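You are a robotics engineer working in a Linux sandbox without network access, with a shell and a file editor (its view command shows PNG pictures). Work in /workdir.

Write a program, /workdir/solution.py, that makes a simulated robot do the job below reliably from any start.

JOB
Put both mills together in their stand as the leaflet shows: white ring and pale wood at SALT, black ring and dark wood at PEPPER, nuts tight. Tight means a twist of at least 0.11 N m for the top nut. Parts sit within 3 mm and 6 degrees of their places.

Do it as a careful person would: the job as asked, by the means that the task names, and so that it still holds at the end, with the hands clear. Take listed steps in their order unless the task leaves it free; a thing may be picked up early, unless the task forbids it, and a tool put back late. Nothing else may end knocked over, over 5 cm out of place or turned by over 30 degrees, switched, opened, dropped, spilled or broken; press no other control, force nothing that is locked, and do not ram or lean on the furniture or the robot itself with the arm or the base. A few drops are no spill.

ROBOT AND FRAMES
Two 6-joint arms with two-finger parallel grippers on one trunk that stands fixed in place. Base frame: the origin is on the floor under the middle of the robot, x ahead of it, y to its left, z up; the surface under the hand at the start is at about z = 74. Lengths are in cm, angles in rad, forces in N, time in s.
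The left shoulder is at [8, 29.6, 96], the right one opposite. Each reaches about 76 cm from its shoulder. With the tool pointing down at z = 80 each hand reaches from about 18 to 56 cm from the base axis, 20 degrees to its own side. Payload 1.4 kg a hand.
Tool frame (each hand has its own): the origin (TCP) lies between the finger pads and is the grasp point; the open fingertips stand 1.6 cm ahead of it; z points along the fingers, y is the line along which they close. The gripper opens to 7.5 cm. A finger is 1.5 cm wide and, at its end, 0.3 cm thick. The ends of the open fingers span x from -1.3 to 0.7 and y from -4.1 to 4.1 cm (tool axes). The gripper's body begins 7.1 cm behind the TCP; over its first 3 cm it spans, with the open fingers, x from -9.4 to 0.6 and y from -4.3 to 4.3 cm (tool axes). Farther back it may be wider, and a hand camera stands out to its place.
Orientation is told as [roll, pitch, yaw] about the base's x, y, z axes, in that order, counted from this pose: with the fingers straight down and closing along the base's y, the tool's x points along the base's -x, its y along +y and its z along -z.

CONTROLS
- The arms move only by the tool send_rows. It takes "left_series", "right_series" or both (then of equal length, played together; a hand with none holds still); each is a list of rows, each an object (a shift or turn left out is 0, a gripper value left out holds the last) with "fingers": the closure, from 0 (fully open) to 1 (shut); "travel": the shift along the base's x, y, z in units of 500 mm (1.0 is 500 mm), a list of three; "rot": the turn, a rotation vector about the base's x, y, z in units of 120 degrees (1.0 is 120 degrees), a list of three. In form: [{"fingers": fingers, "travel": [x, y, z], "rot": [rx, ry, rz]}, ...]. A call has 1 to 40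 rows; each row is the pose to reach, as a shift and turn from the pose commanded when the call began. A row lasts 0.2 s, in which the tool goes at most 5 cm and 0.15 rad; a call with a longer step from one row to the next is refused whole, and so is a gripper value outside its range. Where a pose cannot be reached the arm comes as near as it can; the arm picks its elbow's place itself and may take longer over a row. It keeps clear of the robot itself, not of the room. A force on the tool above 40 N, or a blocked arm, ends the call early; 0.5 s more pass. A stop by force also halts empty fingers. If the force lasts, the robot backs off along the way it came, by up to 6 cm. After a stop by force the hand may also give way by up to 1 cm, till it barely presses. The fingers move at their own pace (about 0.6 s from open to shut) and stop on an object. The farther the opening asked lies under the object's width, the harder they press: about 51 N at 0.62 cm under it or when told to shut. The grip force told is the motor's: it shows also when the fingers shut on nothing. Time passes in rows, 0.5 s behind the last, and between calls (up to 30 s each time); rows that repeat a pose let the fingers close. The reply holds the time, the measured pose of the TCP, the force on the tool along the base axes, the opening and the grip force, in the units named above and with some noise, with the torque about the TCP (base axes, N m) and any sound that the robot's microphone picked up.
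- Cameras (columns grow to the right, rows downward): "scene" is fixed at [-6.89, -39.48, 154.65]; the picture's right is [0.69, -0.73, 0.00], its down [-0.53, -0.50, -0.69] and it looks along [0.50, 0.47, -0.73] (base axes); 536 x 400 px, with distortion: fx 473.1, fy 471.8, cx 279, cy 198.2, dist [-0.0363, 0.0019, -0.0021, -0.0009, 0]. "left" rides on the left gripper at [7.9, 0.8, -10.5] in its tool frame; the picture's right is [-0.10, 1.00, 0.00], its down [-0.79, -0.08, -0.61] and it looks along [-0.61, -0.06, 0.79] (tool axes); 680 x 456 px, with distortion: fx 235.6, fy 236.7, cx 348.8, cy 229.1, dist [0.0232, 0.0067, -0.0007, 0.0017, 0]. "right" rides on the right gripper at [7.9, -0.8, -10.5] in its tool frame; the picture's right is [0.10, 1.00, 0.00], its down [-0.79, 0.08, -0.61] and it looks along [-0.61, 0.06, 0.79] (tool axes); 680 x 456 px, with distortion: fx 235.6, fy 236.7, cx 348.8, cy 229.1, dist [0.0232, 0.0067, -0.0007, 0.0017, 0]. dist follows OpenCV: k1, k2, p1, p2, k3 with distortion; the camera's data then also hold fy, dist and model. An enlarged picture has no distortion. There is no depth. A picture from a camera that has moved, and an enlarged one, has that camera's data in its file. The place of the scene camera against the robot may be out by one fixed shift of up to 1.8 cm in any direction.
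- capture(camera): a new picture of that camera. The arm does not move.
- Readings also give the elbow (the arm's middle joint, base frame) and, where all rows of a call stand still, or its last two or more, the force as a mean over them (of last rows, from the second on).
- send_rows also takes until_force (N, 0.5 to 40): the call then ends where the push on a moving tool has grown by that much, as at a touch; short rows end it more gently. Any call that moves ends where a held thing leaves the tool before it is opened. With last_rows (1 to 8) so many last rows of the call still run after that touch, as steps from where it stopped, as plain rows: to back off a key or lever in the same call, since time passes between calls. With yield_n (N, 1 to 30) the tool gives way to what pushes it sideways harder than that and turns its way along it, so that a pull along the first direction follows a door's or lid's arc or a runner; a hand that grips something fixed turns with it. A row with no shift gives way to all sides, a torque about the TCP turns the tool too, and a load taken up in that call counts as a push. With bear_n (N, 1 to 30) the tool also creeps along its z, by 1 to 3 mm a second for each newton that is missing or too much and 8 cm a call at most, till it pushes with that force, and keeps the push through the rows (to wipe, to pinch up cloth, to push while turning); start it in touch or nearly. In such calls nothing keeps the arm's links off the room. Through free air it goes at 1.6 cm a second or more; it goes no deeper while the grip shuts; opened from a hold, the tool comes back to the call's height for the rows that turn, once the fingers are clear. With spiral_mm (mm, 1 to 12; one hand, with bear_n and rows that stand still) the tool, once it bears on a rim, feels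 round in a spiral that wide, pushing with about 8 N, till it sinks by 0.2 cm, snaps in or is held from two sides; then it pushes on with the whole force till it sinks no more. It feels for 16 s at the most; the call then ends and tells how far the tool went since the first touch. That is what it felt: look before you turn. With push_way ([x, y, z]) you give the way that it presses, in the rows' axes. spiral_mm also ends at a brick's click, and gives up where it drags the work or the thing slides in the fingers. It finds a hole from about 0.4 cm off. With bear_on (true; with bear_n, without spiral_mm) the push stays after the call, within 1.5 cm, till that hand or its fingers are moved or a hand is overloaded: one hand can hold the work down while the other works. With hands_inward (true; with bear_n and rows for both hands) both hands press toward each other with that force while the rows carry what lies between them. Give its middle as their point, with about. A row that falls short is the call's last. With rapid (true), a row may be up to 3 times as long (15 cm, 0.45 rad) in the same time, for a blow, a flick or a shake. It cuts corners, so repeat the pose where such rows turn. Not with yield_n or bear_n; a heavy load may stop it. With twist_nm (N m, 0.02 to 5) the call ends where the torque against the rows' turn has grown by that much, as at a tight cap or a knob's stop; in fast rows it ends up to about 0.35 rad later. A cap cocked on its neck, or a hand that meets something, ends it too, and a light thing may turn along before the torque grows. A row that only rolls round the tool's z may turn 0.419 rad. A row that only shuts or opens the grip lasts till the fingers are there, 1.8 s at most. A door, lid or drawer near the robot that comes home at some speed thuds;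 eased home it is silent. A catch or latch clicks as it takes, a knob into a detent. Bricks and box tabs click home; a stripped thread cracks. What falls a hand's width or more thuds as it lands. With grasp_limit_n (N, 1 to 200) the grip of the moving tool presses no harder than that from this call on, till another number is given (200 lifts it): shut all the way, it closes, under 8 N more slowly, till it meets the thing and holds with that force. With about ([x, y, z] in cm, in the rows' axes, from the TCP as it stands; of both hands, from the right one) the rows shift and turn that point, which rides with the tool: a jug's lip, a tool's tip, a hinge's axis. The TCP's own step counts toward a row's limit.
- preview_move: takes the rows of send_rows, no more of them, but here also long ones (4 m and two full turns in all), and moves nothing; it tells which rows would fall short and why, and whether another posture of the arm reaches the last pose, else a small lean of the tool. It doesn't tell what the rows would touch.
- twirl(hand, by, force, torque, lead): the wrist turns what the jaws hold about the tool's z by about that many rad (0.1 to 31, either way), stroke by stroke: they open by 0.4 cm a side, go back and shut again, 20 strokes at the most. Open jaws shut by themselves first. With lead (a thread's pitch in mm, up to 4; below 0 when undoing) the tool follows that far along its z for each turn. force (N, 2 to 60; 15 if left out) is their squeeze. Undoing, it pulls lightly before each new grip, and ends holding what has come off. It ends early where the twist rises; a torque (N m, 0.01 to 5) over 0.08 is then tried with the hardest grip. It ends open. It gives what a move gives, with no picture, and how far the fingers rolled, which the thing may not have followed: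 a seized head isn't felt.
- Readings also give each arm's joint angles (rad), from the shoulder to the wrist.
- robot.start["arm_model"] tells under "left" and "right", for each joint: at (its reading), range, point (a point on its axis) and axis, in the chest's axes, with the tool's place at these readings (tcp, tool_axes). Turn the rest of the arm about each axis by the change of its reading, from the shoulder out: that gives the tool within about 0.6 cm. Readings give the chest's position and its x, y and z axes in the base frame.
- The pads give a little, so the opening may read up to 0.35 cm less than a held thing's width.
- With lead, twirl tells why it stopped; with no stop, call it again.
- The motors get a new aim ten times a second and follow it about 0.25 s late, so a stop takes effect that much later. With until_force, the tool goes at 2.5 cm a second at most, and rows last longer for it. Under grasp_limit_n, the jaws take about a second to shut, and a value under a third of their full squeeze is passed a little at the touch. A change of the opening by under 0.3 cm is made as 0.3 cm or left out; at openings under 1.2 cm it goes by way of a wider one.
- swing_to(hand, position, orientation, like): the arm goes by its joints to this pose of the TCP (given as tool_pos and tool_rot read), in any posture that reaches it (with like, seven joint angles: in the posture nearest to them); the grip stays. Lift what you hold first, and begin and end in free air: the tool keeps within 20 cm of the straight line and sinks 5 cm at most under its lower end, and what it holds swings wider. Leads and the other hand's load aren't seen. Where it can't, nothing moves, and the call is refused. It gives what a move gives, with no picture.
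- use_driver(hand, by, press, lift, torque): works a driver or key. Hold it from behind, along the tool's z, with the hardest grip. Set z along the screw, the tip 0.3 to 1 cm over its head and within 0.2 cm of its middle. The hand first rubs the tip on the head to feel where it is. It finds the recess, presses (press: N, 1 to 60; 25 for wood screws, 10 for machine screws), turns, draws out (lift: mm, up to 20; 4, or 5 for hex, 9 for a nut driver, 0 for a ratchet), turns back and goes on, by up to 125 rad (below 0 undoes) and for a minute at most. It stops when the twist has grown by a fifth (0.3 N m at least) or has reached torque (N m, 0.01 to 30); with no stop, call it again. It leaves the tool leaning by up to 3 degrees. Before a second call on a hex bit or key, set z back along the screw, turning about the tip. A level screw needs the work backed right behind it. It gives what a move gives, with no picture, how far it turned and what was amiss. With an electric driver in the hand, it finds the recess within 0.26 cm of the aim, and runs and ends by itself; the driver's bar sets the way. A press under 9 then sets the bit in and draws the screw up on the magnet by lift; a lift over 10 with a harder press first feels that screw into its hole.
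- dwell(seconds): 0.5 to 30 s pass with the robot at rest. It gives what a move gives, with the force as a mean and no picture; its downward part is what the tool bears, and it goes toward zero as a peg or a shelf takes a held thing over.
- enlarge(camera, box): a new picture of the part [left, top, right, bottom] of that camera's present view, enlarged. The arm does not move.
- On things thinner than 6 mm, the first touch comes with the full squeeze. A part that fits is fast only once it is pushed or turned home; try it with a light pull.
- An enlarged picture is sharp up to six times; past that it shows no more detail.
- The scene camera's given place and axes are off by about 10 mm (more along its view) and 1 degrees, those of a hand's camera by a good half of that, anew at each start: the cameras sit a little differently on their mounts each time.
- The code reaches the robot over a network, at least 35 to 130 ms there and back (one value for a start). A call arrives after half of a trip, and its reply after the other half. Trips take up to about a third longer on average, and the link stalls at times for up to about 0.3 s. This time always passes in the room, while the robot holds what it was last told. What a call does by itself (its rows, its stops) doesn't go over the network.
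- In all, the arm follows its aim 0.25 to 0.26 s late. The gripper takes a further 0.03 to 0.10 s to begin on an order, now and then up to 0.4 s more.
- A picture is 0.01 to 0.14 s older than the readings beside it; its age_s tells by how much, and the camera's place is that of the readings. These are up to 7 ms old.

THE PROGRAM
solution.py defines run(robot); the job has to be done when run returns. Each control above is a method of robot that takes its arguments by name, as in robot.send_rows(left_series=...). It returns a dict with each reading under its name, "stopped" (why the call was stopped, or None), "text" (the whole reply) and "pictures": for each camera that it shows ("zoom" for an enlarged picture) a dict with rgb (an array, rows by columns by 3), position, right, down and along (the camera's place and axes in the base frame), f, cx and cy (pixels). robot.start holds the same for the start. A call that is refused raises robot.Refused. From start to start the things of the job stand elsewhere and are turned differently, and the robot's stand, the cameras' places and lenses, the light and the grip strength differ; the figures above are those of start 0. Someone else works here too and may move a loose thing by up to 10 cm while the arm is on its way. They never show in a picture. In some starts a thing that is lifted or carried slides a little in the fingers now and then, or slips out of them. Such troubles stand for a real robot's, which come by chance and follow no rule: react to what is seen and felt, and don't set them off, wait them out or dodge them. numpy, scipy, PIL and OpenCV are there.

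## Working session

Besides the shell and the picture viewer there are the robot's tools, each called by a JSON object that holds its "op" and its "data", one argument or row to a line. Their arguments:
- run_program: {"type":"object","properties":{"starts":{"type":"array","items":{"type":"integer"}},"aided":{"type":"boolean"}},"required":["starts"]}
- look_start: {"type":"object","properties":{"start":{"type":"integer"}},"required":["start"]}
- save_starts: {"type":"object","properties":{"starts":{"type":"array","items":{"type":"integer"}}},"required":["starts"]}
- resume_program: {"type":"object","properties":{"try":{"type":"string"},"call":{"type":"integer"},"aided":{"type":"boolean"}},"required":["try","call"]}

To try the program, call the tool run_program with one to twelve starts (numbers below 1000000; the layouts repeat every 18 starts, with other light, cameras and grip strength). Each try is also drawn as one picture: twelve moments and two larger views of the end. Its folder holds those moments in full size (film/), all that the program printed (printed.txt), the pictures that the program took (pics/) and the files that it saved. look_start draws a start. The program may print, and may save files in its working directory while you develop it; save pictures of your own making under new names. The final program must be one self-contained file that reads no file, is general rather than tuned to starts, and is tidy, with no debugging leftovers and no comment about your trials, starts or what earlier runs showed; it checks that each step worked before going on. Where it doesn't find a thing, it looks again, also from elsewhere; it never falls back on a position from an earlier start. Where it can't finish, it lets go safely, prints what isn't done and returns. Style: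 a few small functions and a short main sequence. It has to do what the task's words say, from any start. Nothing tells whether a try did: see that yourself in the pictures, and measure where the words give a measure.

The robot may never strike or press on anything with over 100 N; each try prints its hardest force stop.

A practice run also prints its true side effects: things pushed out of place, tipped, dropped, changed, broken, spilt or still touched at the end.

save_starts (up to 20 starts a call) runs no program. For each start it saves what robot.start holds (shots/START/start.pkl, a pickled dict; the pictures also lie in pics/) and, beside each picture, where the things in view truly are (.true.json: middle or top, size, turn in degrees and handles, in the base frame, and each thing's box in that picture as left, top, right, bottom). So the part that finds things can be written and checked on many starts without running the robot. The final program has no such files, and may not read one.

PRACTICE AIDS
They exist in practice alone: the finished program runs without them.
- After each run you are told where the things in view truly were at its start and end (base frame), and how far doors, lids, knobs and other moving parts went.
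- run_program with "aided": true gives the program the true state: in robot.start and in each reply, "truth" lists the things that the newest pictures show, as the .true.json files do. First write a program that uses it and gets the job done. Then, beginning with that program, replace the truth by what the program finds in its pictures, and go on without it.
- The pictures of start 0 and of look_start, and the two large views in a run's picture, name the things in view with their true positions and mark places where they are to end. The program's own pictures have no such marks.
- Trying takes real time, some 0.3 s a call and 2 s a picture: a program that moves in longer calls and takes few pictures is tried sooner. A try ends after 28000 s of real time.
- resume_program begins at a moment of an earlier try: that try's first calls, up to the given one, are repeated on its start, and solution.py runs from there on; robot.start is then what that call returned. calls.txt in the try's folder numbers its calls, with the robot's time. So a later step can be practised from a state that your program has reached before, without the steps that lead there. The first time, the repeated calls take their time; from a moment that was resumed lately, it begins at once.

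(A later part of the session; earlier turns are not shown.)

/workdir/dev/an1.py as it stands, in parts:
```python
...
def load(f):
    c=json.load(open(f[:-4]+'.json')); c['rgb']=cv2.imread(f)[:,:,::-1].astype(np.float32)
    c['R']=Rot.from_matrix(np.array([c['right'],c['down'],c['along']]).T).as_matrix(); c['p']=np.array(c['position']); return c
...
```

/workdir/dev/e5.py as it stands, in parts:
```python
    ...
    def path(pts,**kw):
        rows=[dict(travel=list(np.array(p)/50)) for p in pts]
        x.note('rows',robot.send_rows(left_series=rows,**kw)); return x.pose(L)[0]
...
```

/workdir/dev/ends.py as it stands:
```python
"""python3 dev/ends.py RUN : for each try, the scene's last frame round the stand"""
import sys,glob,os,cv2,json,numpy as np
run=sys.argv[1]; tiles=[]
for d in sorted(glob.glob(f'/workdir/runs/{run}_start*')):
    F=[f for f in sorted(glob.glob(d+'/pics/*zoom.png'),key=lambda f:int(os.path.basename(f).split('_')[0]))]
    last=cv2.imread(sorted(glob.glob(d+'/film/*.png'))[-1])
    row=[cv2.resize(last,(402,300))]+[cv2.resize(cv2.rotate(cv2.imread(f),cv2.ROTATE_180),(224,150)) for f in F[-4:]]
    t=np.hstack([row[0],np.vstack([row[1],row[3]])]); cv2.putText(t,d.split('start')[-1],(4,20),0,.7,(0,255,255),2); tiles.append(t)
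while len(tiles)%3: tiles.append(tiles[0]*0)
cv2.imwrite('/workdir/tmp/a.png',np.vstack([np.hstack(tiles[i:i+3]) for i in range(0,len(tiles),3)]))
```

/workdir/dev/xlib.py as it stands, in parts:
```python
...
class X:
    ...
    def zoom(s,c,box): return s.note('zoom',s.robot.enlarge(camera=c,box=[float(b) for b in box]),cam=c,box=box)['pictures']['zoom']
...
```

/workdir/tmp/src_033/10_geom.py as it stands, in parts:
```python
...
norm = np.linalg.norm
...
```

View /workdir/tmp/a.png

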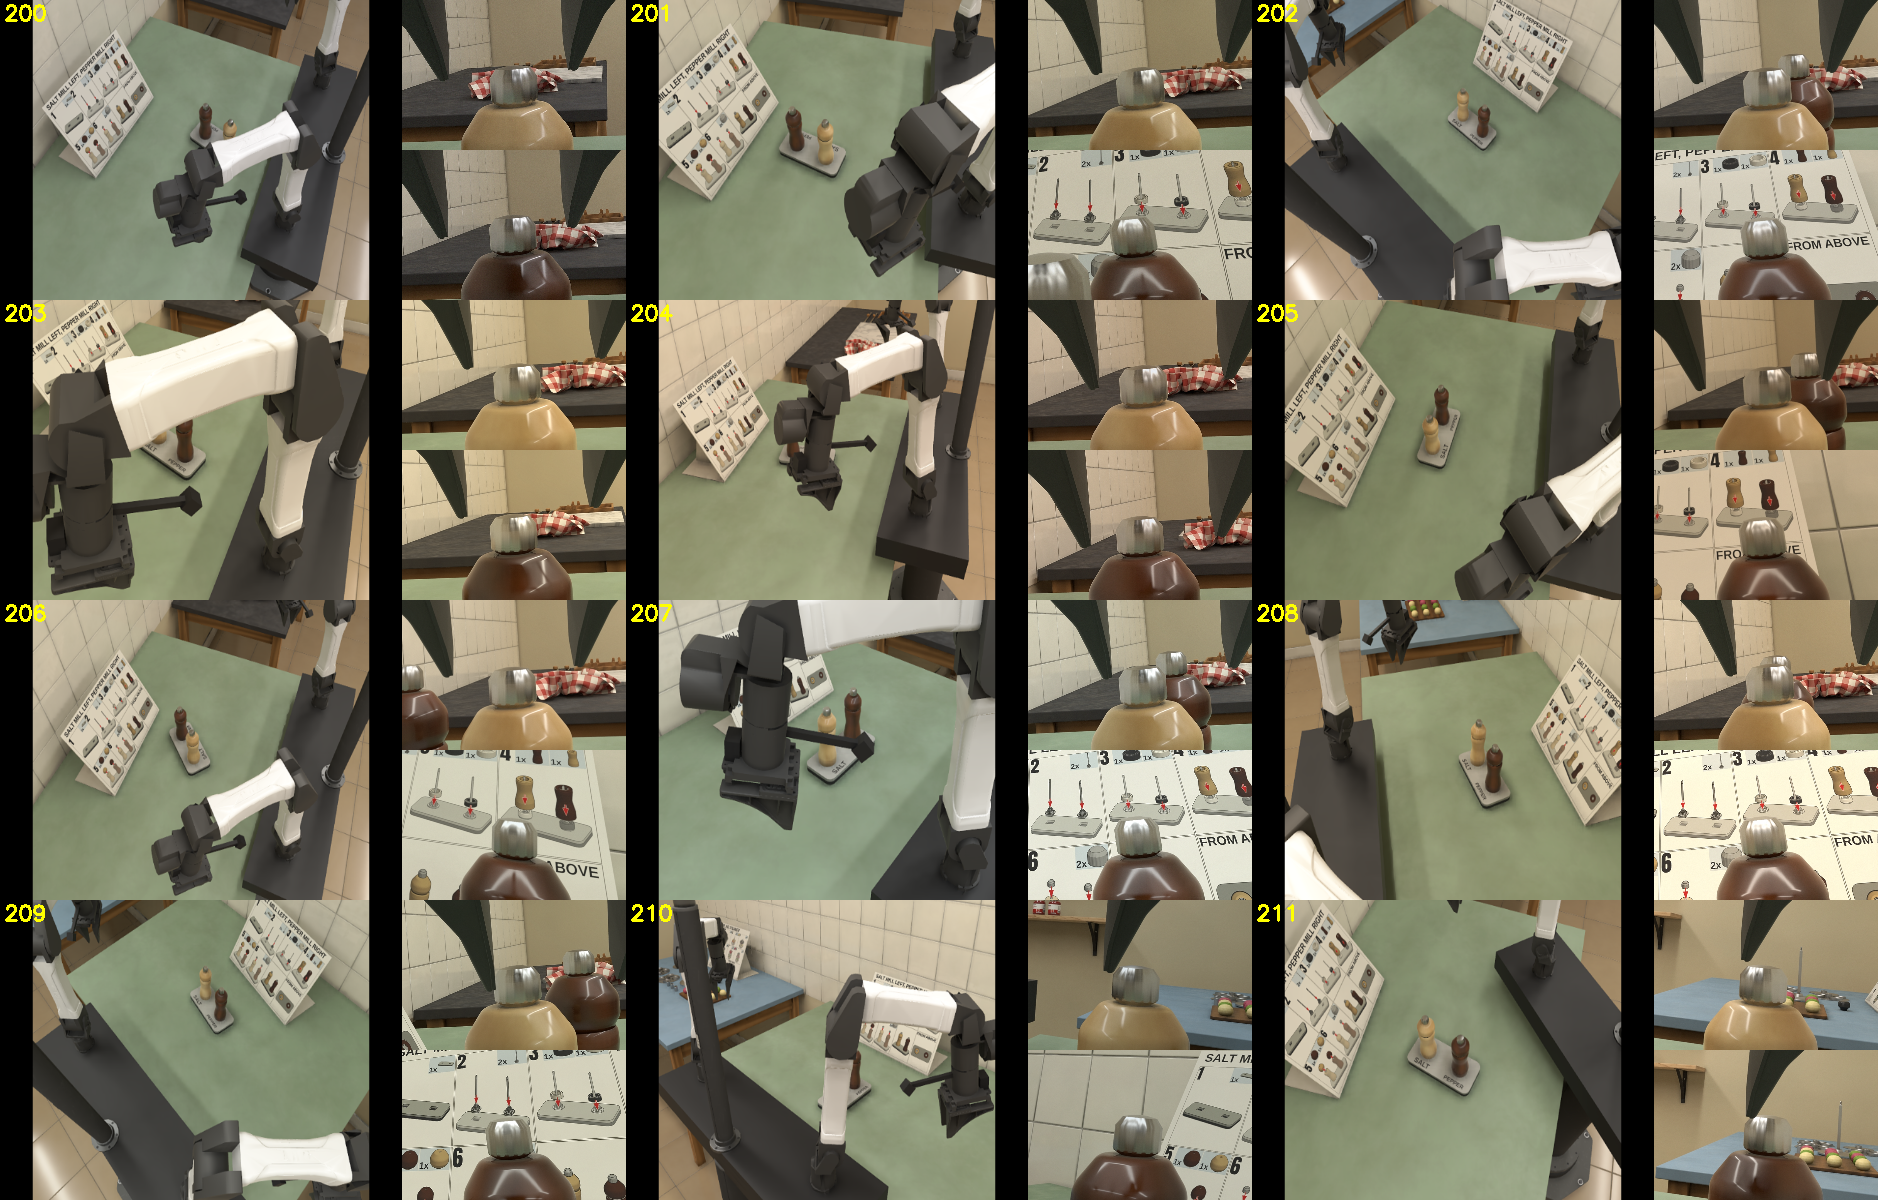

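```bash
cd /workdir && cmp solution.py runs/033_start200/solution.py && echo same
```

```text
same
```

{"op": "run_program", "data": {
  "starts": [212,213,214,215,216,217,218,219,220,221,222,223]
}}

```text
start 212: the program ran to its end; ended at 1633 s after 938 calls; force stops 0; side effects: none; picture: runs/034_start212/film.png
truly, at the start (base frame, cm): mill stand middle [59.7, 3.6, 75.0], turned -93.0 degrees; mill spindle middle [50.2, 35.7, 81.6], turned 146.0 degrees; grinding ring middle [46.3, -8.1, 74.8], turned 45.0 degrees; mill barrel middle [57.9, 30.7, 78.9], turned 108.0 degrees; mill head middle [36.8, -24.1, 76.2], turned 133.0 degrees; mill spindle middle [37.5, 10.3, 81.6], turned -143.0 degrees; grinding ring middle [43.9, 21.9, 74.8], turned 102.0 degrees; mill barrel middle [53.9, -21.9, 78.9], turned -18.0 degrees; mill head middle [34.1, 18.8, 76.2], turned -27.0 degrees; top nut middle [45.6, 30.0, 74.9], turned -172.0 degrees; top nut middle [73.7, -7.2, 74.9], turned -147.0 degrees
truly, at the end (base frame, cm): mill stand middle [59.7, 3.6, 75.0], turned -93.0 degrees; mill spindle middle [59.9, -2.2, 82.8], turned 87.0 degrees; grinding ring middle [60.6, 9.3, 77.1], turned 38.0 degrees; mill barrel middle [60.7, 9.3, 80.9], turned 82.0 degrees; mill head middle [60.7, 9.3, 87.2], turned 170.0 degrees; mill spindle middle [60.6, 9.4, 82.8], turned -93.0 degrees; grinding ring middle [59.9, -2.2, 77.1], turned 133.0 degrees; mill barrel middle [59.9, -2.2, 80.9], turned 16.0 degrees; mill head middle [59.8, -2.2, 87.2], turned -61.0 degrees; top nut middle [60.6, 9.4, 90.3], turned 72.0 degrees; top nut middle [59.9, -2.2, 90.3], turned -137.0 degrees
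Looking again: the ring is not where it was.
Looking again: the left arm was stopped (stopped in row 1 (left hand): the held thing left the tool; the commanded pose is now the measured one).
The salt mill is together and tight.
The pepper mill is together and tight.

start 213: the program ran to its end; ended at 1306 s after 749 calls; force stops 0; side effects: none; picture: runs/034_start213/film.png
truly, at the start (base frame, cm): mill stand middle [50.4, 3.4, 75.0], turned 173.0 degrees; mill spindle middle [52.6, 25.2, 81.6], turned -103.0 degrees; grinding ring middle [42.9, -12.4, 74.8], turned 152.0 degrees; mill barrel middle [66.9, 21.1, 78.9], turned -99.0 degrees; mill head middle [64.1, -8.3, 76.2], turned 73.0 degrees; mill spindle middle [42.1, -29.1, 81.6], turned -22.0 degrees; grinding ring middle [29.7, 10.6, 74.8], turned 125.0 degrees; mill barrel middle [71.5, -33.6, 78.9], turned -92.0 degrees; mill head middle [49.8, 17.7, 76.2], turned -55.0 degrees; top nut middle [67.7, 41.3, 74.9], turned 159.0 degrees; top nut middle [52.0, -13.9, 74.9], turned -89.0 degrees
truly, at the end (base frame, cm): mill stand middle [50.4, 3.4, 75.0], turned 173.0 degrees; grinding ring middle [56.1, 2.1, 77.1], turned 164.0 degrees; mill barrel middle [56.2, 2.1, 80.9], turned -152.0 degrees; mill head middle [56.1, 2.1, 87.2], turned 44.0 degrees; grinding ring middle [44.5, 3.4, 77.1], turned 97.0 degrees; mill barrel middle [44.5, 3.4, 80.9], turned -45.0 degrees; mill head middle [44.5, 3.5, 87.2], turned -69.0 degrees; top nut middle [44.5, 3.5, 90.3], turned 100.0 degrees; top nut middle [56.1, 2.2, 90.3], turned -66.0 degrees
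The salt mill is together and tight.
The pepper mill is together and tight.

start 214: the program ran to its end; ended at 1328 s after 841 calls; force stops 0; side effects: none; picture: runs/034_start214/film.png
truly, at the start (base frame, cm): mill stand middle [53.4, -3.3, 75.0], turned -7.0 degrees; mill spindle middle [49.2, 15.8, 81.6], turned 160.0 degrees; grinding ring middle [29.7, -12.4, 74.8], turned -163.0 degrees; mill barrel middle [61.8, 12.6, 78.9], turned 164.0 degrees; mill head middle [52.0, -27.9, 76.2], turned 114.0 degrees; mill spindle middle [44.7, -44.9, 81.6], turned 49.0 degrees; grinding ring middle [36.6, 16.3, 74.8], turned 63.0 degrees; mill barrel middle [54.8, -19.4, 78.9], turned 75.0 degrees; mill head middle [37.2, 42.2, 76.2], turned -156.0 degrees; top nut middle [57.2, 28.0, 74.9], turned -4.0 degrees; top nut middle [44.9, -30.7, 74.9], turned -50.0 degrees
truly, at the end (base frame, cm): mill stand middle [53.4, -3.3, 75.0], turned -7.0 degrees; mill spindle middle [47.8, -1.9, 82.8], turned 175.0 degrees; mill barrel middle [47.9, -2.0, 80.9], turned 154.0 degrees; mill head middle [47.8, -1.9, 87.2], turned 147.0 degrees; grinding ring middle [59.3, -3.4, 77.1], turned 49.0 degrees; mill barrel middle [59.4, -3.4, 80.9], turned 112.0 degrees; mill head middle [59.3, -3.4, 87.2], turned 111.0 degrees; top nut middle [59.2, -3.4, 90.3], turned -41.0 degrees; top nut middle [47.8, -1.9, 90.3], turned -12.0 degrees
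The salt mill is together and tight.
The pepper mill is together and tight.

start 215: the program ran to its end; ended at 1216 s after 732 calls; force stops 0; side effects: none; picture: runs/034_start215/film.png
truly, at the start (base frame, cm): mill stand middle [49.7, -7.2, 75.0], turned 5.0 degrees; mill spindle middle [50.6, 28.6, 81.6], turned 110.0 degrees; grinding ring middle [32.9, -20.0, 74.8], turned -117.0 degrees; mill barrel middle [47.7, 38.8, 78.9], turned -30.0 degrees; mill head middle [46.2, -20.6, 76.2], turned 7.0 degrees; mill spindle middle [58.1, 5.6, 81.6], turned 13.0 degrees; grinding ring middle [46.4, 7.4, 74.8], turned -151.0 degrees; mill barrel middle [60.3, -28.2, 78.9], turned -72.0 degrees; mill head middle [66.8, 3.5, 76.2], turned 14.0 degrees; top nut middle [39.7, 11.6, 74.9], turned -73.0 degrees; top nut middle [54.0, -19.1, 74.9], turned 83.0 degrees
truly, at the end (base frame, cm): mill stand middle [49.7, -7.2, 75.0], turned 5.0 degrees; mill spindle middle [55.4, -6.1, 82.8], turned 95.0 degrees; mill barrel middle [43.9, -7.1, 80.9], turned -88.0 degrees; mill head middle [43.8, -7.0, 87.2], turned 25.0 degrees; mill spindle middle [43.9, -7.0, 82.8], turned 2.0 degrees; grinding ring middle [55.4, -6.0, 77.1], turned -176.0 degrees; mill barrel middle [55.5, -6.1, 80.9], turned -28.0 degrees; mill head middle [55.4, -6.0, 87.2], turned 8.0 degrees; top nut middle [43.9, -7.0, 90.3], turned -113.0 degrees; top nut middle [55.4, -6.1, 90.3], turned 103.0 degrees
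The salt mill is together and tight.
The pepper mill is together and tight.

start 216: the program ran to its end; ended at 1267 s after 777 calls; force stops 0; side effects: none; picture: runs/034_start216/film.png
truly, at the start (base frame, cm): mill stand middle [53.9, 17.4, 75.0], turned 95.0 degrees; mill spindle middle [34.2, 9.5, 81.6], turned -161.0 degrees; grinding ring middle [32.5, -3.5, 74.8], turned -136.0 degrees; mill barrel middle [43.7, 49.2, 78.9], turned -53.0 degrees; mill head middle [50.2, 0.5, 76.2], turned -24.0 degrees; mill spindle middle [65.5, 23.5, 81.6], turned -20.0 degrees; grinding ring middle [43.0, 35.9, 74.8], turned -87.0 degrees; mill barrel middle [68.7, 8.8, 78.9], turned 97.0 degrees; mill head middle [37.2, 27.6, 76.2], turned -93.0 degrees; top nut middle [55.3, 39.5, 74.9], turned -169.0 degrees; top nut middle [52.1, -22.0, 74.9], turned 95.0 degrees
truly, at the end (base frame, cm): mill stand middle [53.9, 17.4, 75.0], turned 95.0 degrees; mill spindle middle [52.8, 23.2, 82.8], turned -86.0 degrees; grinding ring middle [53.8, 11.6, 77.1], turned -91.0 degrees; mill barrel middle [53.8, 11.6, 80.9], turned -106.0 degrees; mill head middle [53.8, 11.6, 87.2], turned -38.0 degrees; mill spindle middle [53.8, 11.6, 82.8], turned -82.0 degrees; grinding ring middle [52.7, 23.2, 77.1], turned -67.0 degrees; mill barrel middle [52.8, 23.1, 80.9], turned 145.0 degrees; mill head middle [52.8, 23.1, 87.2], turned -67.0 degrees; top nut middle [52.8, 23.2, 90.3], turned 132.0 degrees
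The salt mill is together and tight.
The pepper mill is together and tight.

start 217: the program ran to its end; ended at 1324 s after 820 calls; force stops 0; side effects: none; picture: runs/034_start217/film.png
truly, at the start (base frame, cm): mill stand middle [50.3, 6.1, 75.0], turned 1.0 degrees; mill spindle middle [71.5, 25.0, 81.6], turned -87.0 degrees; grinding ring middle [50.2, -9.9, 74.8], turned 173.0 degrees; mill barrel middle [65.1, 45.5, 78.9], turned -19.0 degrees; mill head middle [45.2, -25.8, 76.2], turned 160.0 degrees; mill spindle middle [68.4, 13.3, 81.6], turned -162.0 degrees; grinding ring middle [57.9, 17.2, 74.8], turned 160.0 degrees; mill barrel middle [71.1, -26.7, 78.9], turned 95.0 degrees; mill head middle [48.2, 28.5, 76.2], turned 53.0 degrees; top nut middle [54.7, 36.4, 74.9], turned 122.0 degrees; top nut middle [60.9, -8.1, 74.9], turned 140.0 degrees
truly, at the end (base frame, cm): mill stand middle [50.3, 6.1, 75.0], turned 1.0 degrees; grinding ring middle [44.4, 6.5, 77.1], turned -176.0 degrees; mill barrel middle [44.4, 6.5, 80.9], turned -66.0 degrees; mill head middle [44.5, 6.5, 87.2], turned -158.0 degrees; grinding ring middle [56.1, 6.7, 77.1], turned 119.0 degrees; mill barrel middle [56.1, 6.7, 80.9], turned 176.0 degrees; mill head middle [56.1, 6.8, 87.2], turned 21.0 degrees; top nut middle [44.4, 6.5, 90.3], turned 61.0 degrees; top nut middle [56.1, 6.8, 90.3], turned 163.0 degrees
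Looking again: the right arm was stopped (stopped in row 5 (right hand): the held thing left the tool; the commanded pose is now the measured one).
The salt mill is together and tight.
The pepper mill is together and tight.

start 218: the program ran to its end; ended at 1421 s after 797 calls; force stops 0; side effects: none; picture: runs/034_start218/film.png
truly, at the start (base frame, cm): mill stand middle [39.6, 5.8, 75.0], turned -13.0 degrees; mill spindle middle [68.6, 30.4, 81.6], turned 48.0 degrees; grinding ring middle [38.7, -8.3, 74.8], turned 75.0 degrees; mill barrel middle [40.6, 51.1, 78.9], turned -111.0 degrees; mill head middle [36.0, -19.6, 76.2], turned -55.0 degrees; mill spindle middle [58.8, -20.0, 81.6], turned -55.0 degrees; grinding ring middle [31.6, 18.9, 74.8], turned -82.0 degrees; mill barrel middle [61.7, 9.3, 78.9], turned 132.0 degrees; mill head middle [58.5, 29.7, 76.2], turned 3.0 degrees; top nut middle [71.4, 37.5, 74.9], turned 27.0 degrees; top nut middle [55.7, -29.8, 74.9], turned -151.0 degrees
truly, at the end (base frame, cm): mill stand middle [39.6, 5.8, 75.0], turned -13.0 degrees; mill spindle middle [45.4, 5.1, 82.8], turned -10.0 degrees; grinding ring middle [34.1, 7.7, 77.1], turned 81.0 degrees; mill barrel middle [34.1, 7.9, 80.9], turned 167.0 degrees; mill head middle [34.1, 7.7, 87.2], turned -116.0 degrees; mill spindle middle [34.1, 7.7, 82.8], turned -15.0 degrees; grinding ring middle [45.3, 5.1, 77.1], turned -100.0 degrees; mill barrel middle [45.2, 5.1, 80.9], turned 92.0 degrees; mill head middle [45.3, 5.1, 87.2], turned -37.0 degrees; top nut middle [45.4, 5.1, 90.3], turned -31.0 degrees; top nut middle [34.1, 7.7, 90.3], turned -117.0 degrees
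Looking again: the left arm was stopped (stopped in row 5 (left hand): the held thing left the tool; the commanded pose is now the measured one).
The salt mill is together and tight.
The pepper mill is together and tight.

start 219: the program ran to its end; ended at 2142 s after 1130 calls; force stops 0; side effects: none; picture: runs/034_start219/film.png
truly, at the start (base frame, cm): mill stand middle [55.3, 17.3, 75.0], turned -11.0 degrees; mill spindle middle [34.2, 48.5, 81.6], turned 54.0 degrees; grinding ring middle [34.3, 3.6, 74.8], turned 55.0 degrees; mill barrel middle [70.5, 31.6, 78.9], turned -90.0 degrees; mill head middle [51.2, -10.6, 76.2], turned -175.0 degrees; mill spindle middle [39.4, 12.3, 81.6], turned 154.0 degrees; grinding ring middle [37.0, 21.1, 74.8], turned 67.0 degrees; mill barrel middle [49.9, 3.6, 78.9], turned 162.0 degrees; mill head middle [39.0, 30.3, 76.2], turned 89.0 degrees; top nut middle [53.8, 29.9, 74.9], turned 126.0 degrees; top nut middle [62.2, -14.9, 74.9], turned -83.0 degrees
truly, at the end (base frame, cm): mill stand middle [55.3, 17.3, 75.0], turned -11.0 degrees; mill spindle middle [61.0, 16.8, 82.8], turned 80.0 degrees; grinding ring middle [49.8, 19.1, 77.1], turned 93.0 degrees; mill barrel middle [49.8, 19.1, 80.9], turned -100.0 degrees; mill head middle [49.8, 19.0, 87.2], turned -147.0 degrees; mill spindle middle [49.7, 19.1, 82.8], turned 170.0 degrees; grinding ring middle [61.0, 16.8, 77.1], turned -14.0 degrees; mill barrel middle [61.0, 16.7, 80.9], turned 149.0 degrees; mill head middle [61.0, 16.8, 87.2], turned 26.0 degrees; top nut middle [49.7, 19.1, 90.3], turned 94.0 degrees; top nut middle [61.0, 16.8, 90.3], turned -39.0 degrees
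Looking again: the left arm was stopped (stopped in row 9 (left hand): the held thing left the tool; the commanded pose is now the measured one).
Looking again: the left arm was stopped (stopped in row 15 (left hand): the held thing left the tool; the commanded pose is now the measured one).
Looking again: the left arm was stopped (stopped in row 4 (left hand): the held thing left the tool; the commanded pose is now the measured one).
Looking again: the nut does not sit right.
The salt mill is together and tight.
The pepper mill is together and tight.

start 220: the program ran to its end; ended at 1394 s after 798 calls; force stops 0; side effects: none; picture: runs/034_start220/film.png
truly, at the start (base frame, cm): mill stand middle [56.9, 5.7, 75.0], turned -90.0 degrees; mill spindle middle [42.8, 35.9, 81.6], turned 163.0 degrees; grinding ring middle [43.7, -11.1, 74.8], turned 70.0 degrees; mill barrel middle [67.1, 34.1, 78.9], turned -117.0 degrees; mill head middle [75.8, -31.8, 76.2], turned 75.0 degrees; mill spindle middle [44.9, -26.4, 81.6], turned 103.0 degrees; grinding ring middle [49.2, 32.6, 74.8], turned -155.0 degrees; mill barrel middle [41.4, 13.9, 78.9], turned -104.0 degrees; mill head middle [49.9, 51.1, 76.2], turned -148.0 degrees; top nut middle [59.3, 20.3, 74.9], turned 115.0 degrees; top nut middle [52.6, -25.6, 74.9], turned -62.0 degrees
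truly, at the end (base frame, cm): mill stand middle [56.9, 5.7, 75.0], turned -90.0 degrees; mill spindle middle [57.4, 11.5, 82.8], turned 179.0 degrees; grinding ring middle [57.5, 11.5, 77.1], turned 80.0 degrees; mill barrel middle [57.6, 11.5, 80.9], turned -161.0 degrees; mill head middle [57.5, 11.5, 87.2], turned 155.0 degrees; grinding ring middle [57.6, 0.0, 77.1], turned 176.0 degrees; mill barrel middle [57.6, 0.0, 80.9], turned -131.0 degrees; mill head middle [57.5, 0.0, 87.2], turned 164.0 degrees; top nut middle [57.4, 11.5, 90.3], turned 176.0 degrees; top nut middle [57.5, -0.1, 90.3], turned -37.0 degrees
The salt mill is together and tight.
The pepper mill is together and tight.

start 221: the program ran to its end; ended at 1212 s after 739 calls; force stops 0; side effects: none; picture: runs/034_start221/film.png
truly, at the start (base frame, cm): mill stand middle [46.3, 6.1, 75.0], turned 168.0 degrees; mill spindle middle [61.5, -6.2, 81.6], turned -88.0 degrees; grinding ring middle [29.7, -2.9, 74.8], turned -74.0 degrees; mill barrel middle [49.9, 39.5, 78.9], turned -132.0 degrees; mill head middle [64.7, 8.9, 76.2], turned -74.0 degrees; mill spindle middle [64.0, -16.7, 81.6], turned -164.0 degrees; grinding ring middle [29.4, 11.7, 74.8], turned 82.0 degrees; mill barrel middle [49.3, -10.7, 78.9], turned -28.0 degrees; mill head middle [49.7, 29.7, 76.2], turned -33.0 degrees; top nut middle [60.2, 31.9, 74.9], turned 139.0 degrees; top nut middle [47.8, -36.1, 74.9], turned 105.0 degrees
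truly, at the end (base frame, cm): mill stand middle [46.3, 6.1, 75.0], turned 168.0 degrees; grinding ring middle [51.8, 4.3, 77.1], turned -100.0 degrees; mill barrel middle [51.9, 4.3, 80.9], turned 157.0 degrees; mill head middle [51.8, 4.3, 87.2], turned -69.0 degrees; grinding ring middle [40.6, 6.7, 77.1], turned 56.0 degrees; mill barrel middle [40.6, 6.8, 80.9], turned -2.0 degrees; mill head middle [40.6, 6.7, 87.2], turned -69.0 degrees; top nut middle [51.8, 4.3, 90.3], turned 116.0 degrees; top nut middle [40.5, 6.7, 90.3], turned 171.0 degrees
The salt mill is together and tight.
The pepper mill is together and tight.

start 222: the program ran to its end; ended at 1336 s after 829 calls; force stops 0; side effects: none; picture: runs/034_start222/film.png
truly, at the start (base frame, cm): mill stand middle [53.1, 3.9, 75.0], turned 9.0 degrees; mill spindle middle [66.6, -9.6, 81.6], turned -64.0 degrees; grinding ring middle [28.9, 1.6, 74.8], turned -1.0 degrees; mill barrel middle [50.5, 43.2, 78.9], turned -43.0 degrees; mill head middle [63.8, -34.7, 76.2], turned 70.0 degrees; mill spindle middle [33.2, 11.4, 81.6], turned -158.0 degrees; grinding ring middle [48.7, 20.3, 74.8], turned 85.0 degrees; mill barrel middle [63.9, -22.5, 78.9], turned 42.0 degrees; mill head middle [40.1, 20.6, 76.2], turned 123.0 degrees; top nut middle [58.6, 34.2, 74.9], turned 163.0 degrees; top nut middle [52.8, -13.1, 74.9], turned 80.0 degrees
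truly, at the end (base frame, cm): mill stand middle [53.1, 3.9, 75.0], turned 9.0 degrees; mill spindle middle [58.8, 5.5, 82.8], turned -82.0 degrees; grinding ring middle [47.3, 3.7, 77.1], turned -37.0 degrees; mill barrel middle [47.3, 3.6, 80.9], turned -122.0 degrees; mill head middle [47.3, 3.7, 87.2], turned 119.0 degrees; mill spindle middle [47.3, 3.6, 82.8], turned -170.0 degrees; grinding ring middle [58.8, 5.4, 77.1], turned 69.0 degrees; mill barrel middle [58.8, 5.4, 80.9], turned 85.0 degrees; mill head middle [58.7, 5.5, 87.2], turned 106.0 degrees; top nut middle [47.3, 3.6, 90.3], turned 111.0 degrees; top nut middle [58.8, 5.5, 90.3], turned 76.0 degrees
Looking again: the left arm was stopped (stopped in row 1 (left hand): the held thing left the tool; the commanded pose is now the measured one).
The salt mill is together and tight.
The pepper mill is together and tight.

start 223: the program ran to its end; ended at 1401 s after 855 calls; force stops 0; side effects: none; picture: runs/034_start223/film.png
truly, at the start (base frame, cm): mill stand middle [54.8, 6.5, 75.0], turned -93.0 degrees; mill spindle middle [38.6, 12.4, 81.6], turned 9.0 degrees; grinding ring middle [31.3, -11.0, 74.8], turned -37.0 degrees; mill barrel middle [67.2, 17.2, 78.9], turned -67.0 degrees; mill head middle [50.6, -31.7, 76.2], turned 72.0 degrees; mill spindle middle [29.5, -21.2, 81.6], turned -24.0 degrees; grinding ring middle [52.0, 24.4, 74.8], turned -25.0 degrees; mill barrel middle [68.1, -4.0, 78.9], turned -44.0 degrees; mill head middle [50.0, 34.6, 76.2], turned 128.0 degrees; top nut middle [68.0, 24.3, 74.9], turned 172.0 degrees; top nut middle [58.6, -17.6, 74.9], turned -153.0 degrees
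truly, at the end (base frame, cm): mill stand middle [54.8, 6.5, 75.0], turned -93.0 degrees; mill spindle middle [55.7, 12.3, 82.8], turned -2.0 degrees; grinding ring middle [55.7, 12.3, 77.1], turned 10.0 degrees; mill barrel middle [55.8, 12.3, 80.9], turned -64.0 degrees; mill head middle [55.7, 12.3, 87.2], turned 125.0 degrees; mill spindle middle [55.0, 0.7, 82.8], turned -4.0 degrees; grinding ring middle [55.0, 0.6, 77.1], turned -53.0 degrees; mill barrel middle [55.0, 0.7, 80.9], turned -32.0 degrees; mill head middle [55.0, 0.7, 87.2], turned 87.0 degrees; top nut middle [55.7, 12.3, 90.3], turned 146.0 degrees; top nut middle [55.0, 0.7, 90.3], turned -125.0 degrees
Looking again: the barrel is not where it was.
The salt mill is together and tight.
The pepper mill is together and tight.
```

```bash
cd /workdir; python3 dev/ends.py 034; cp tmp/a.png tmp/ends034.png
cat > dev/rings.py <<'EOF'
"""the two-hand pictures taken while each barrel is lowered over its ring (they show the ring at its seat)"""
import sys,glob,os,cv2,json,numpy as np
S={'033_start205':[(55.6,12.3),(55.0,0.6)],'033_start207':[(51.0,17.2),(51.2,5.5)],'034_start214':[(47.8,-1.9),(59.3,-3.4)],'034_start215':[(43.9,-7.0),(55.4,-6.0)]}
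rows=[]
for d,socks in S.items():
    F=sorted(glob.glob(f'/workdir/runs/{d}/pics/*zoom.png'),key=lambda f:int(os.path.basename(f).split('_')[0])); row=[]
    for name,s in zip(('SALT','PEPPER'),socks):
        hits=[]
        for f in F:
            c=json.load(open(f[:-3]+'json')); R=np.array([c['right'],c['down'],c['along']])
            p=R@(np.r_[s,81.4]-c['position']); u=c['f']*p[:2]/p[2]+[c['cx'],c['cy']]; field=456*p[2]**2/c['f']/np.linalg.norm(p)
            if p[2]>0 and np.linalg.norm(u-[340,228])<130 and 11.3<field<14.6: hits.append(f)
        for f in (hits+[None]*2)[:2]:
            im=cv2.rotate(cv2.imread(f),cv2.ROTATE_180) if f else np.zeros((456,680,3),np.uint8)
            cv2.putText(im,f"{d[-3:]} {name} {os.path.basename(f or '')[:3]}",(6,34),0,1.1,(0,0,255),2); row.append(cv2.resize(im,(408,274)))
    rows.append(np.hstack(row))
cv2.imwrite('/workdir/tmp/rings.png',np.vstack(rows))
EOF
python3 dev/rings.py
```

```text
(no output)
```

View /workdir/tmp/ends034.png

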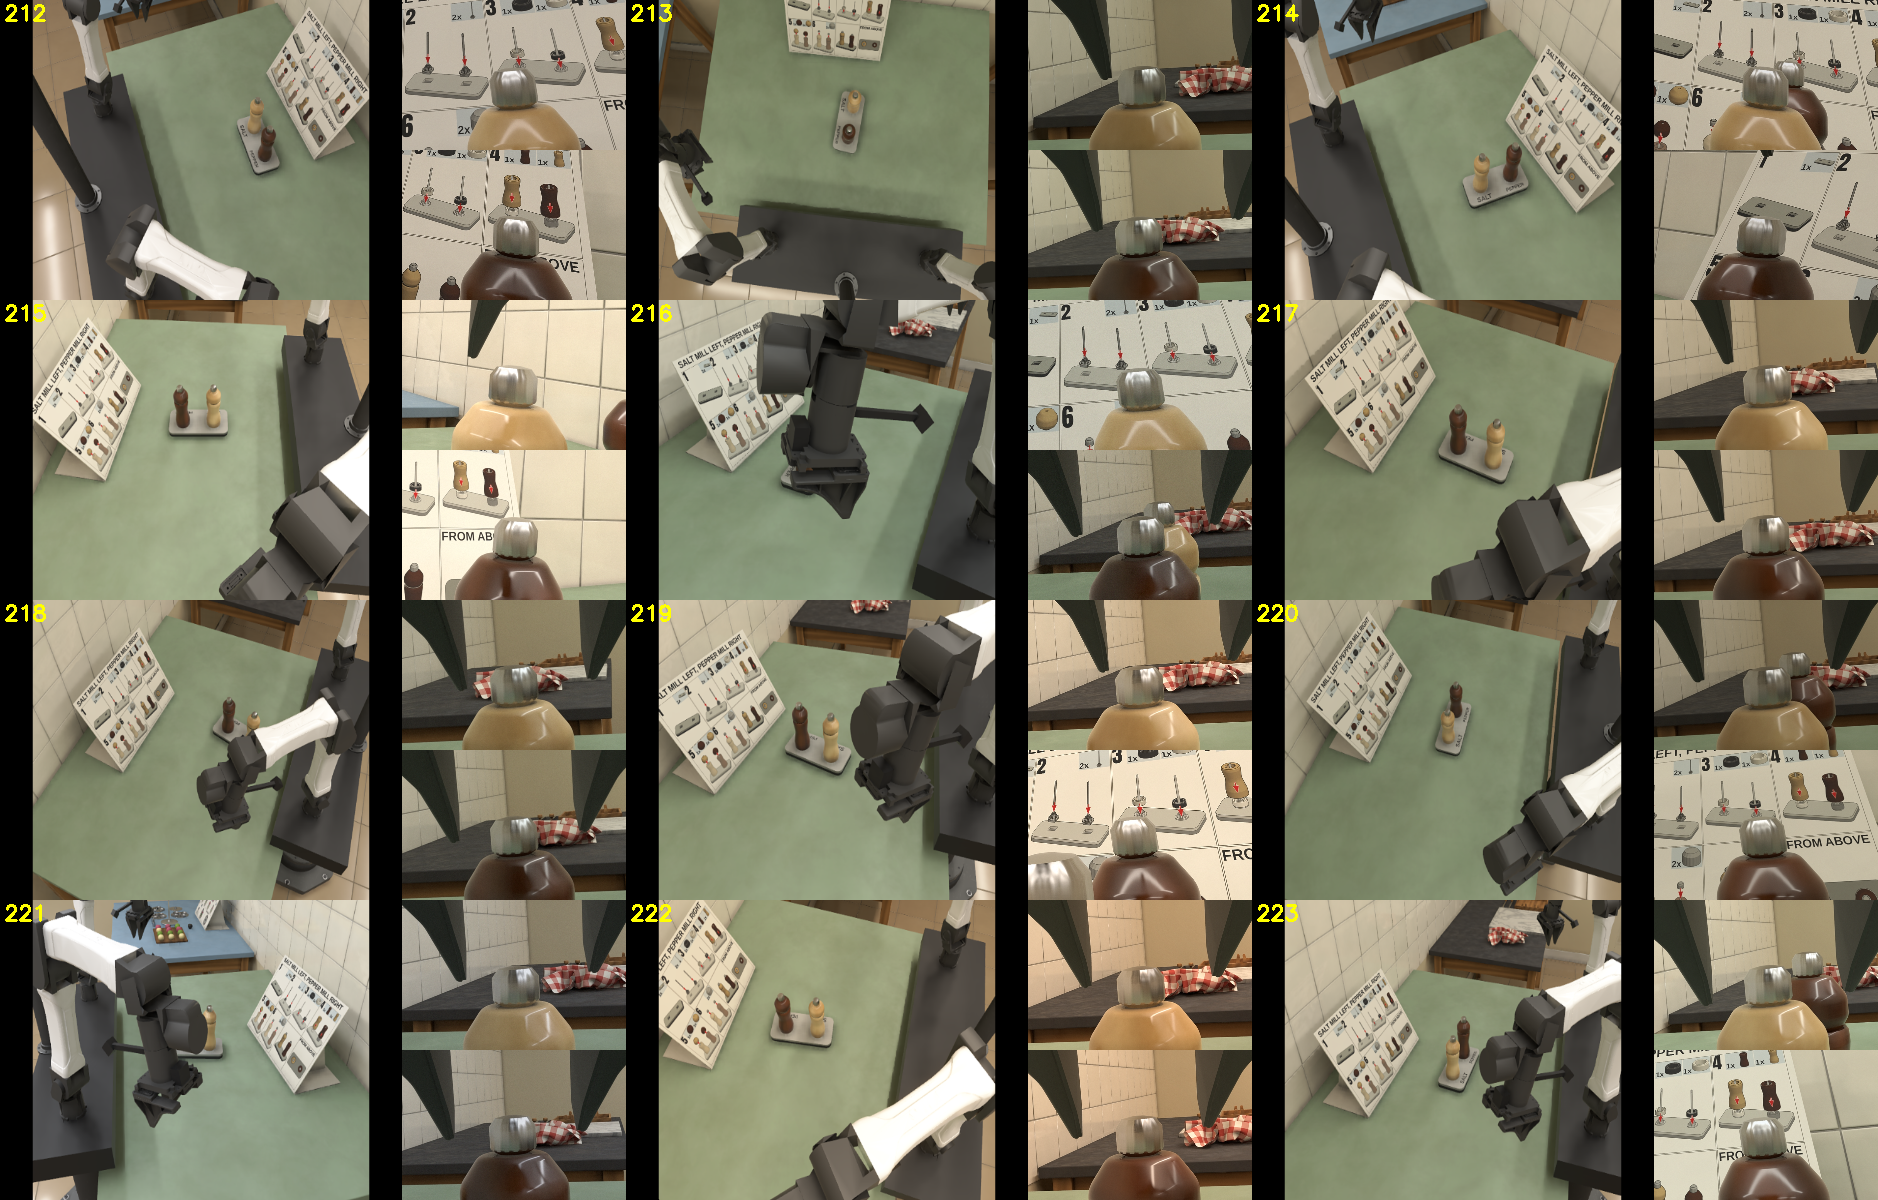

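View /workdir/tmp/rings.png

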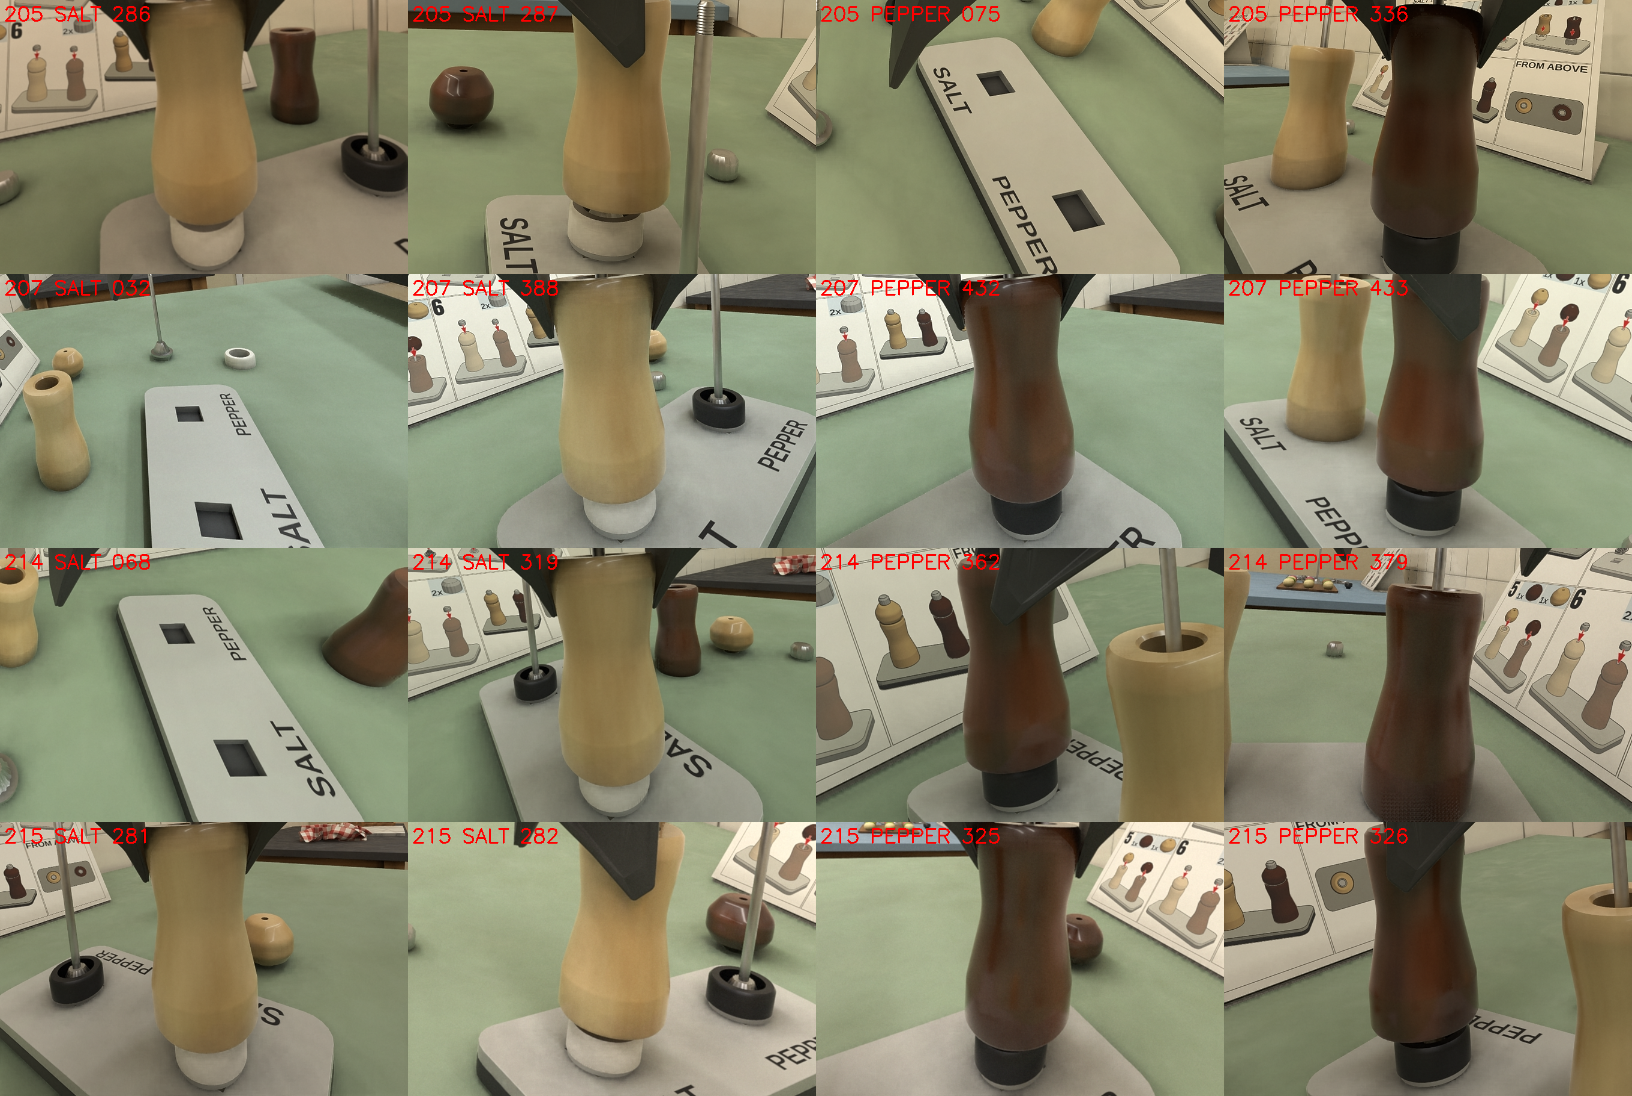

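```bash
cd /workdir && cmp solution.py runs/033_start200/solution.py && cmp solution.py runs/034_start223/solution.py && echo "solution.py is the one that ran"; grep -cE "open\(|pickle|truth|dbg" solution.py; echo slips; grep -c "left the tool" runs/03[34]_*/printed.txt | grep -v ":0"; echo other; cat runs/03[34]_*/printed.txt | grep -v "left the tool" | sort | uniq -c; echo run006; ls -d runs/006*; tail -c 300 runs/006*/printed.txt; tail -2 runs/006*/calls.txt; echo earlier; grep -l "lacks" runs/02[58]_*/printed.txt
```

```text
solution.py is the one that ran
0
slips
runs/033_start207/printed.txt:2
runs/033_start208/printed.txt:1
runs/034_start212/printed.txt:1
runs/034_start217/printed.txt:1
runs/034_start218/printed.txt:1
runs/034_start219/printed.txt:3
runs/034_start222/printed.txt:1
other
      3 Looking again: the barrel is not where it was.
      3 Looking again: the head is not where it was.
      1 Looking again: the nut does not sit right.
      1 Looking again: the ring is not where it was.
      1 Looking again: the spindle's foot was not made out.
     24 The pepper mill is together and tight.
     24 The salt mill is together and tight.
run006
runs/006_start0
e
f              t=17.8 p=[38.0, -19.85, 103.19] rot=[ -0.23 -39.99  75.4 ] F=[1.3, -0.6, -1.5] T=[0.01, 0.0, -0.03] w=3.0 g=0.0 stop=None
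f              t=19.4 p=[38.01, -19.86, 103.2] rot=[ -0.23 -39.99  75.4 ] F=[0.6, 0.5, -0.4] T=[0.02, 0.01, -0.01] w=0.0 g=39.2 stop=None
real 38.78824710845947
46 45.2 s enlarge
47 47.0 s send_rows
earlier
runs/025_start101/printed.txt
runs/028_start119/printed.txt
runs/028_start123/printed.txt
```

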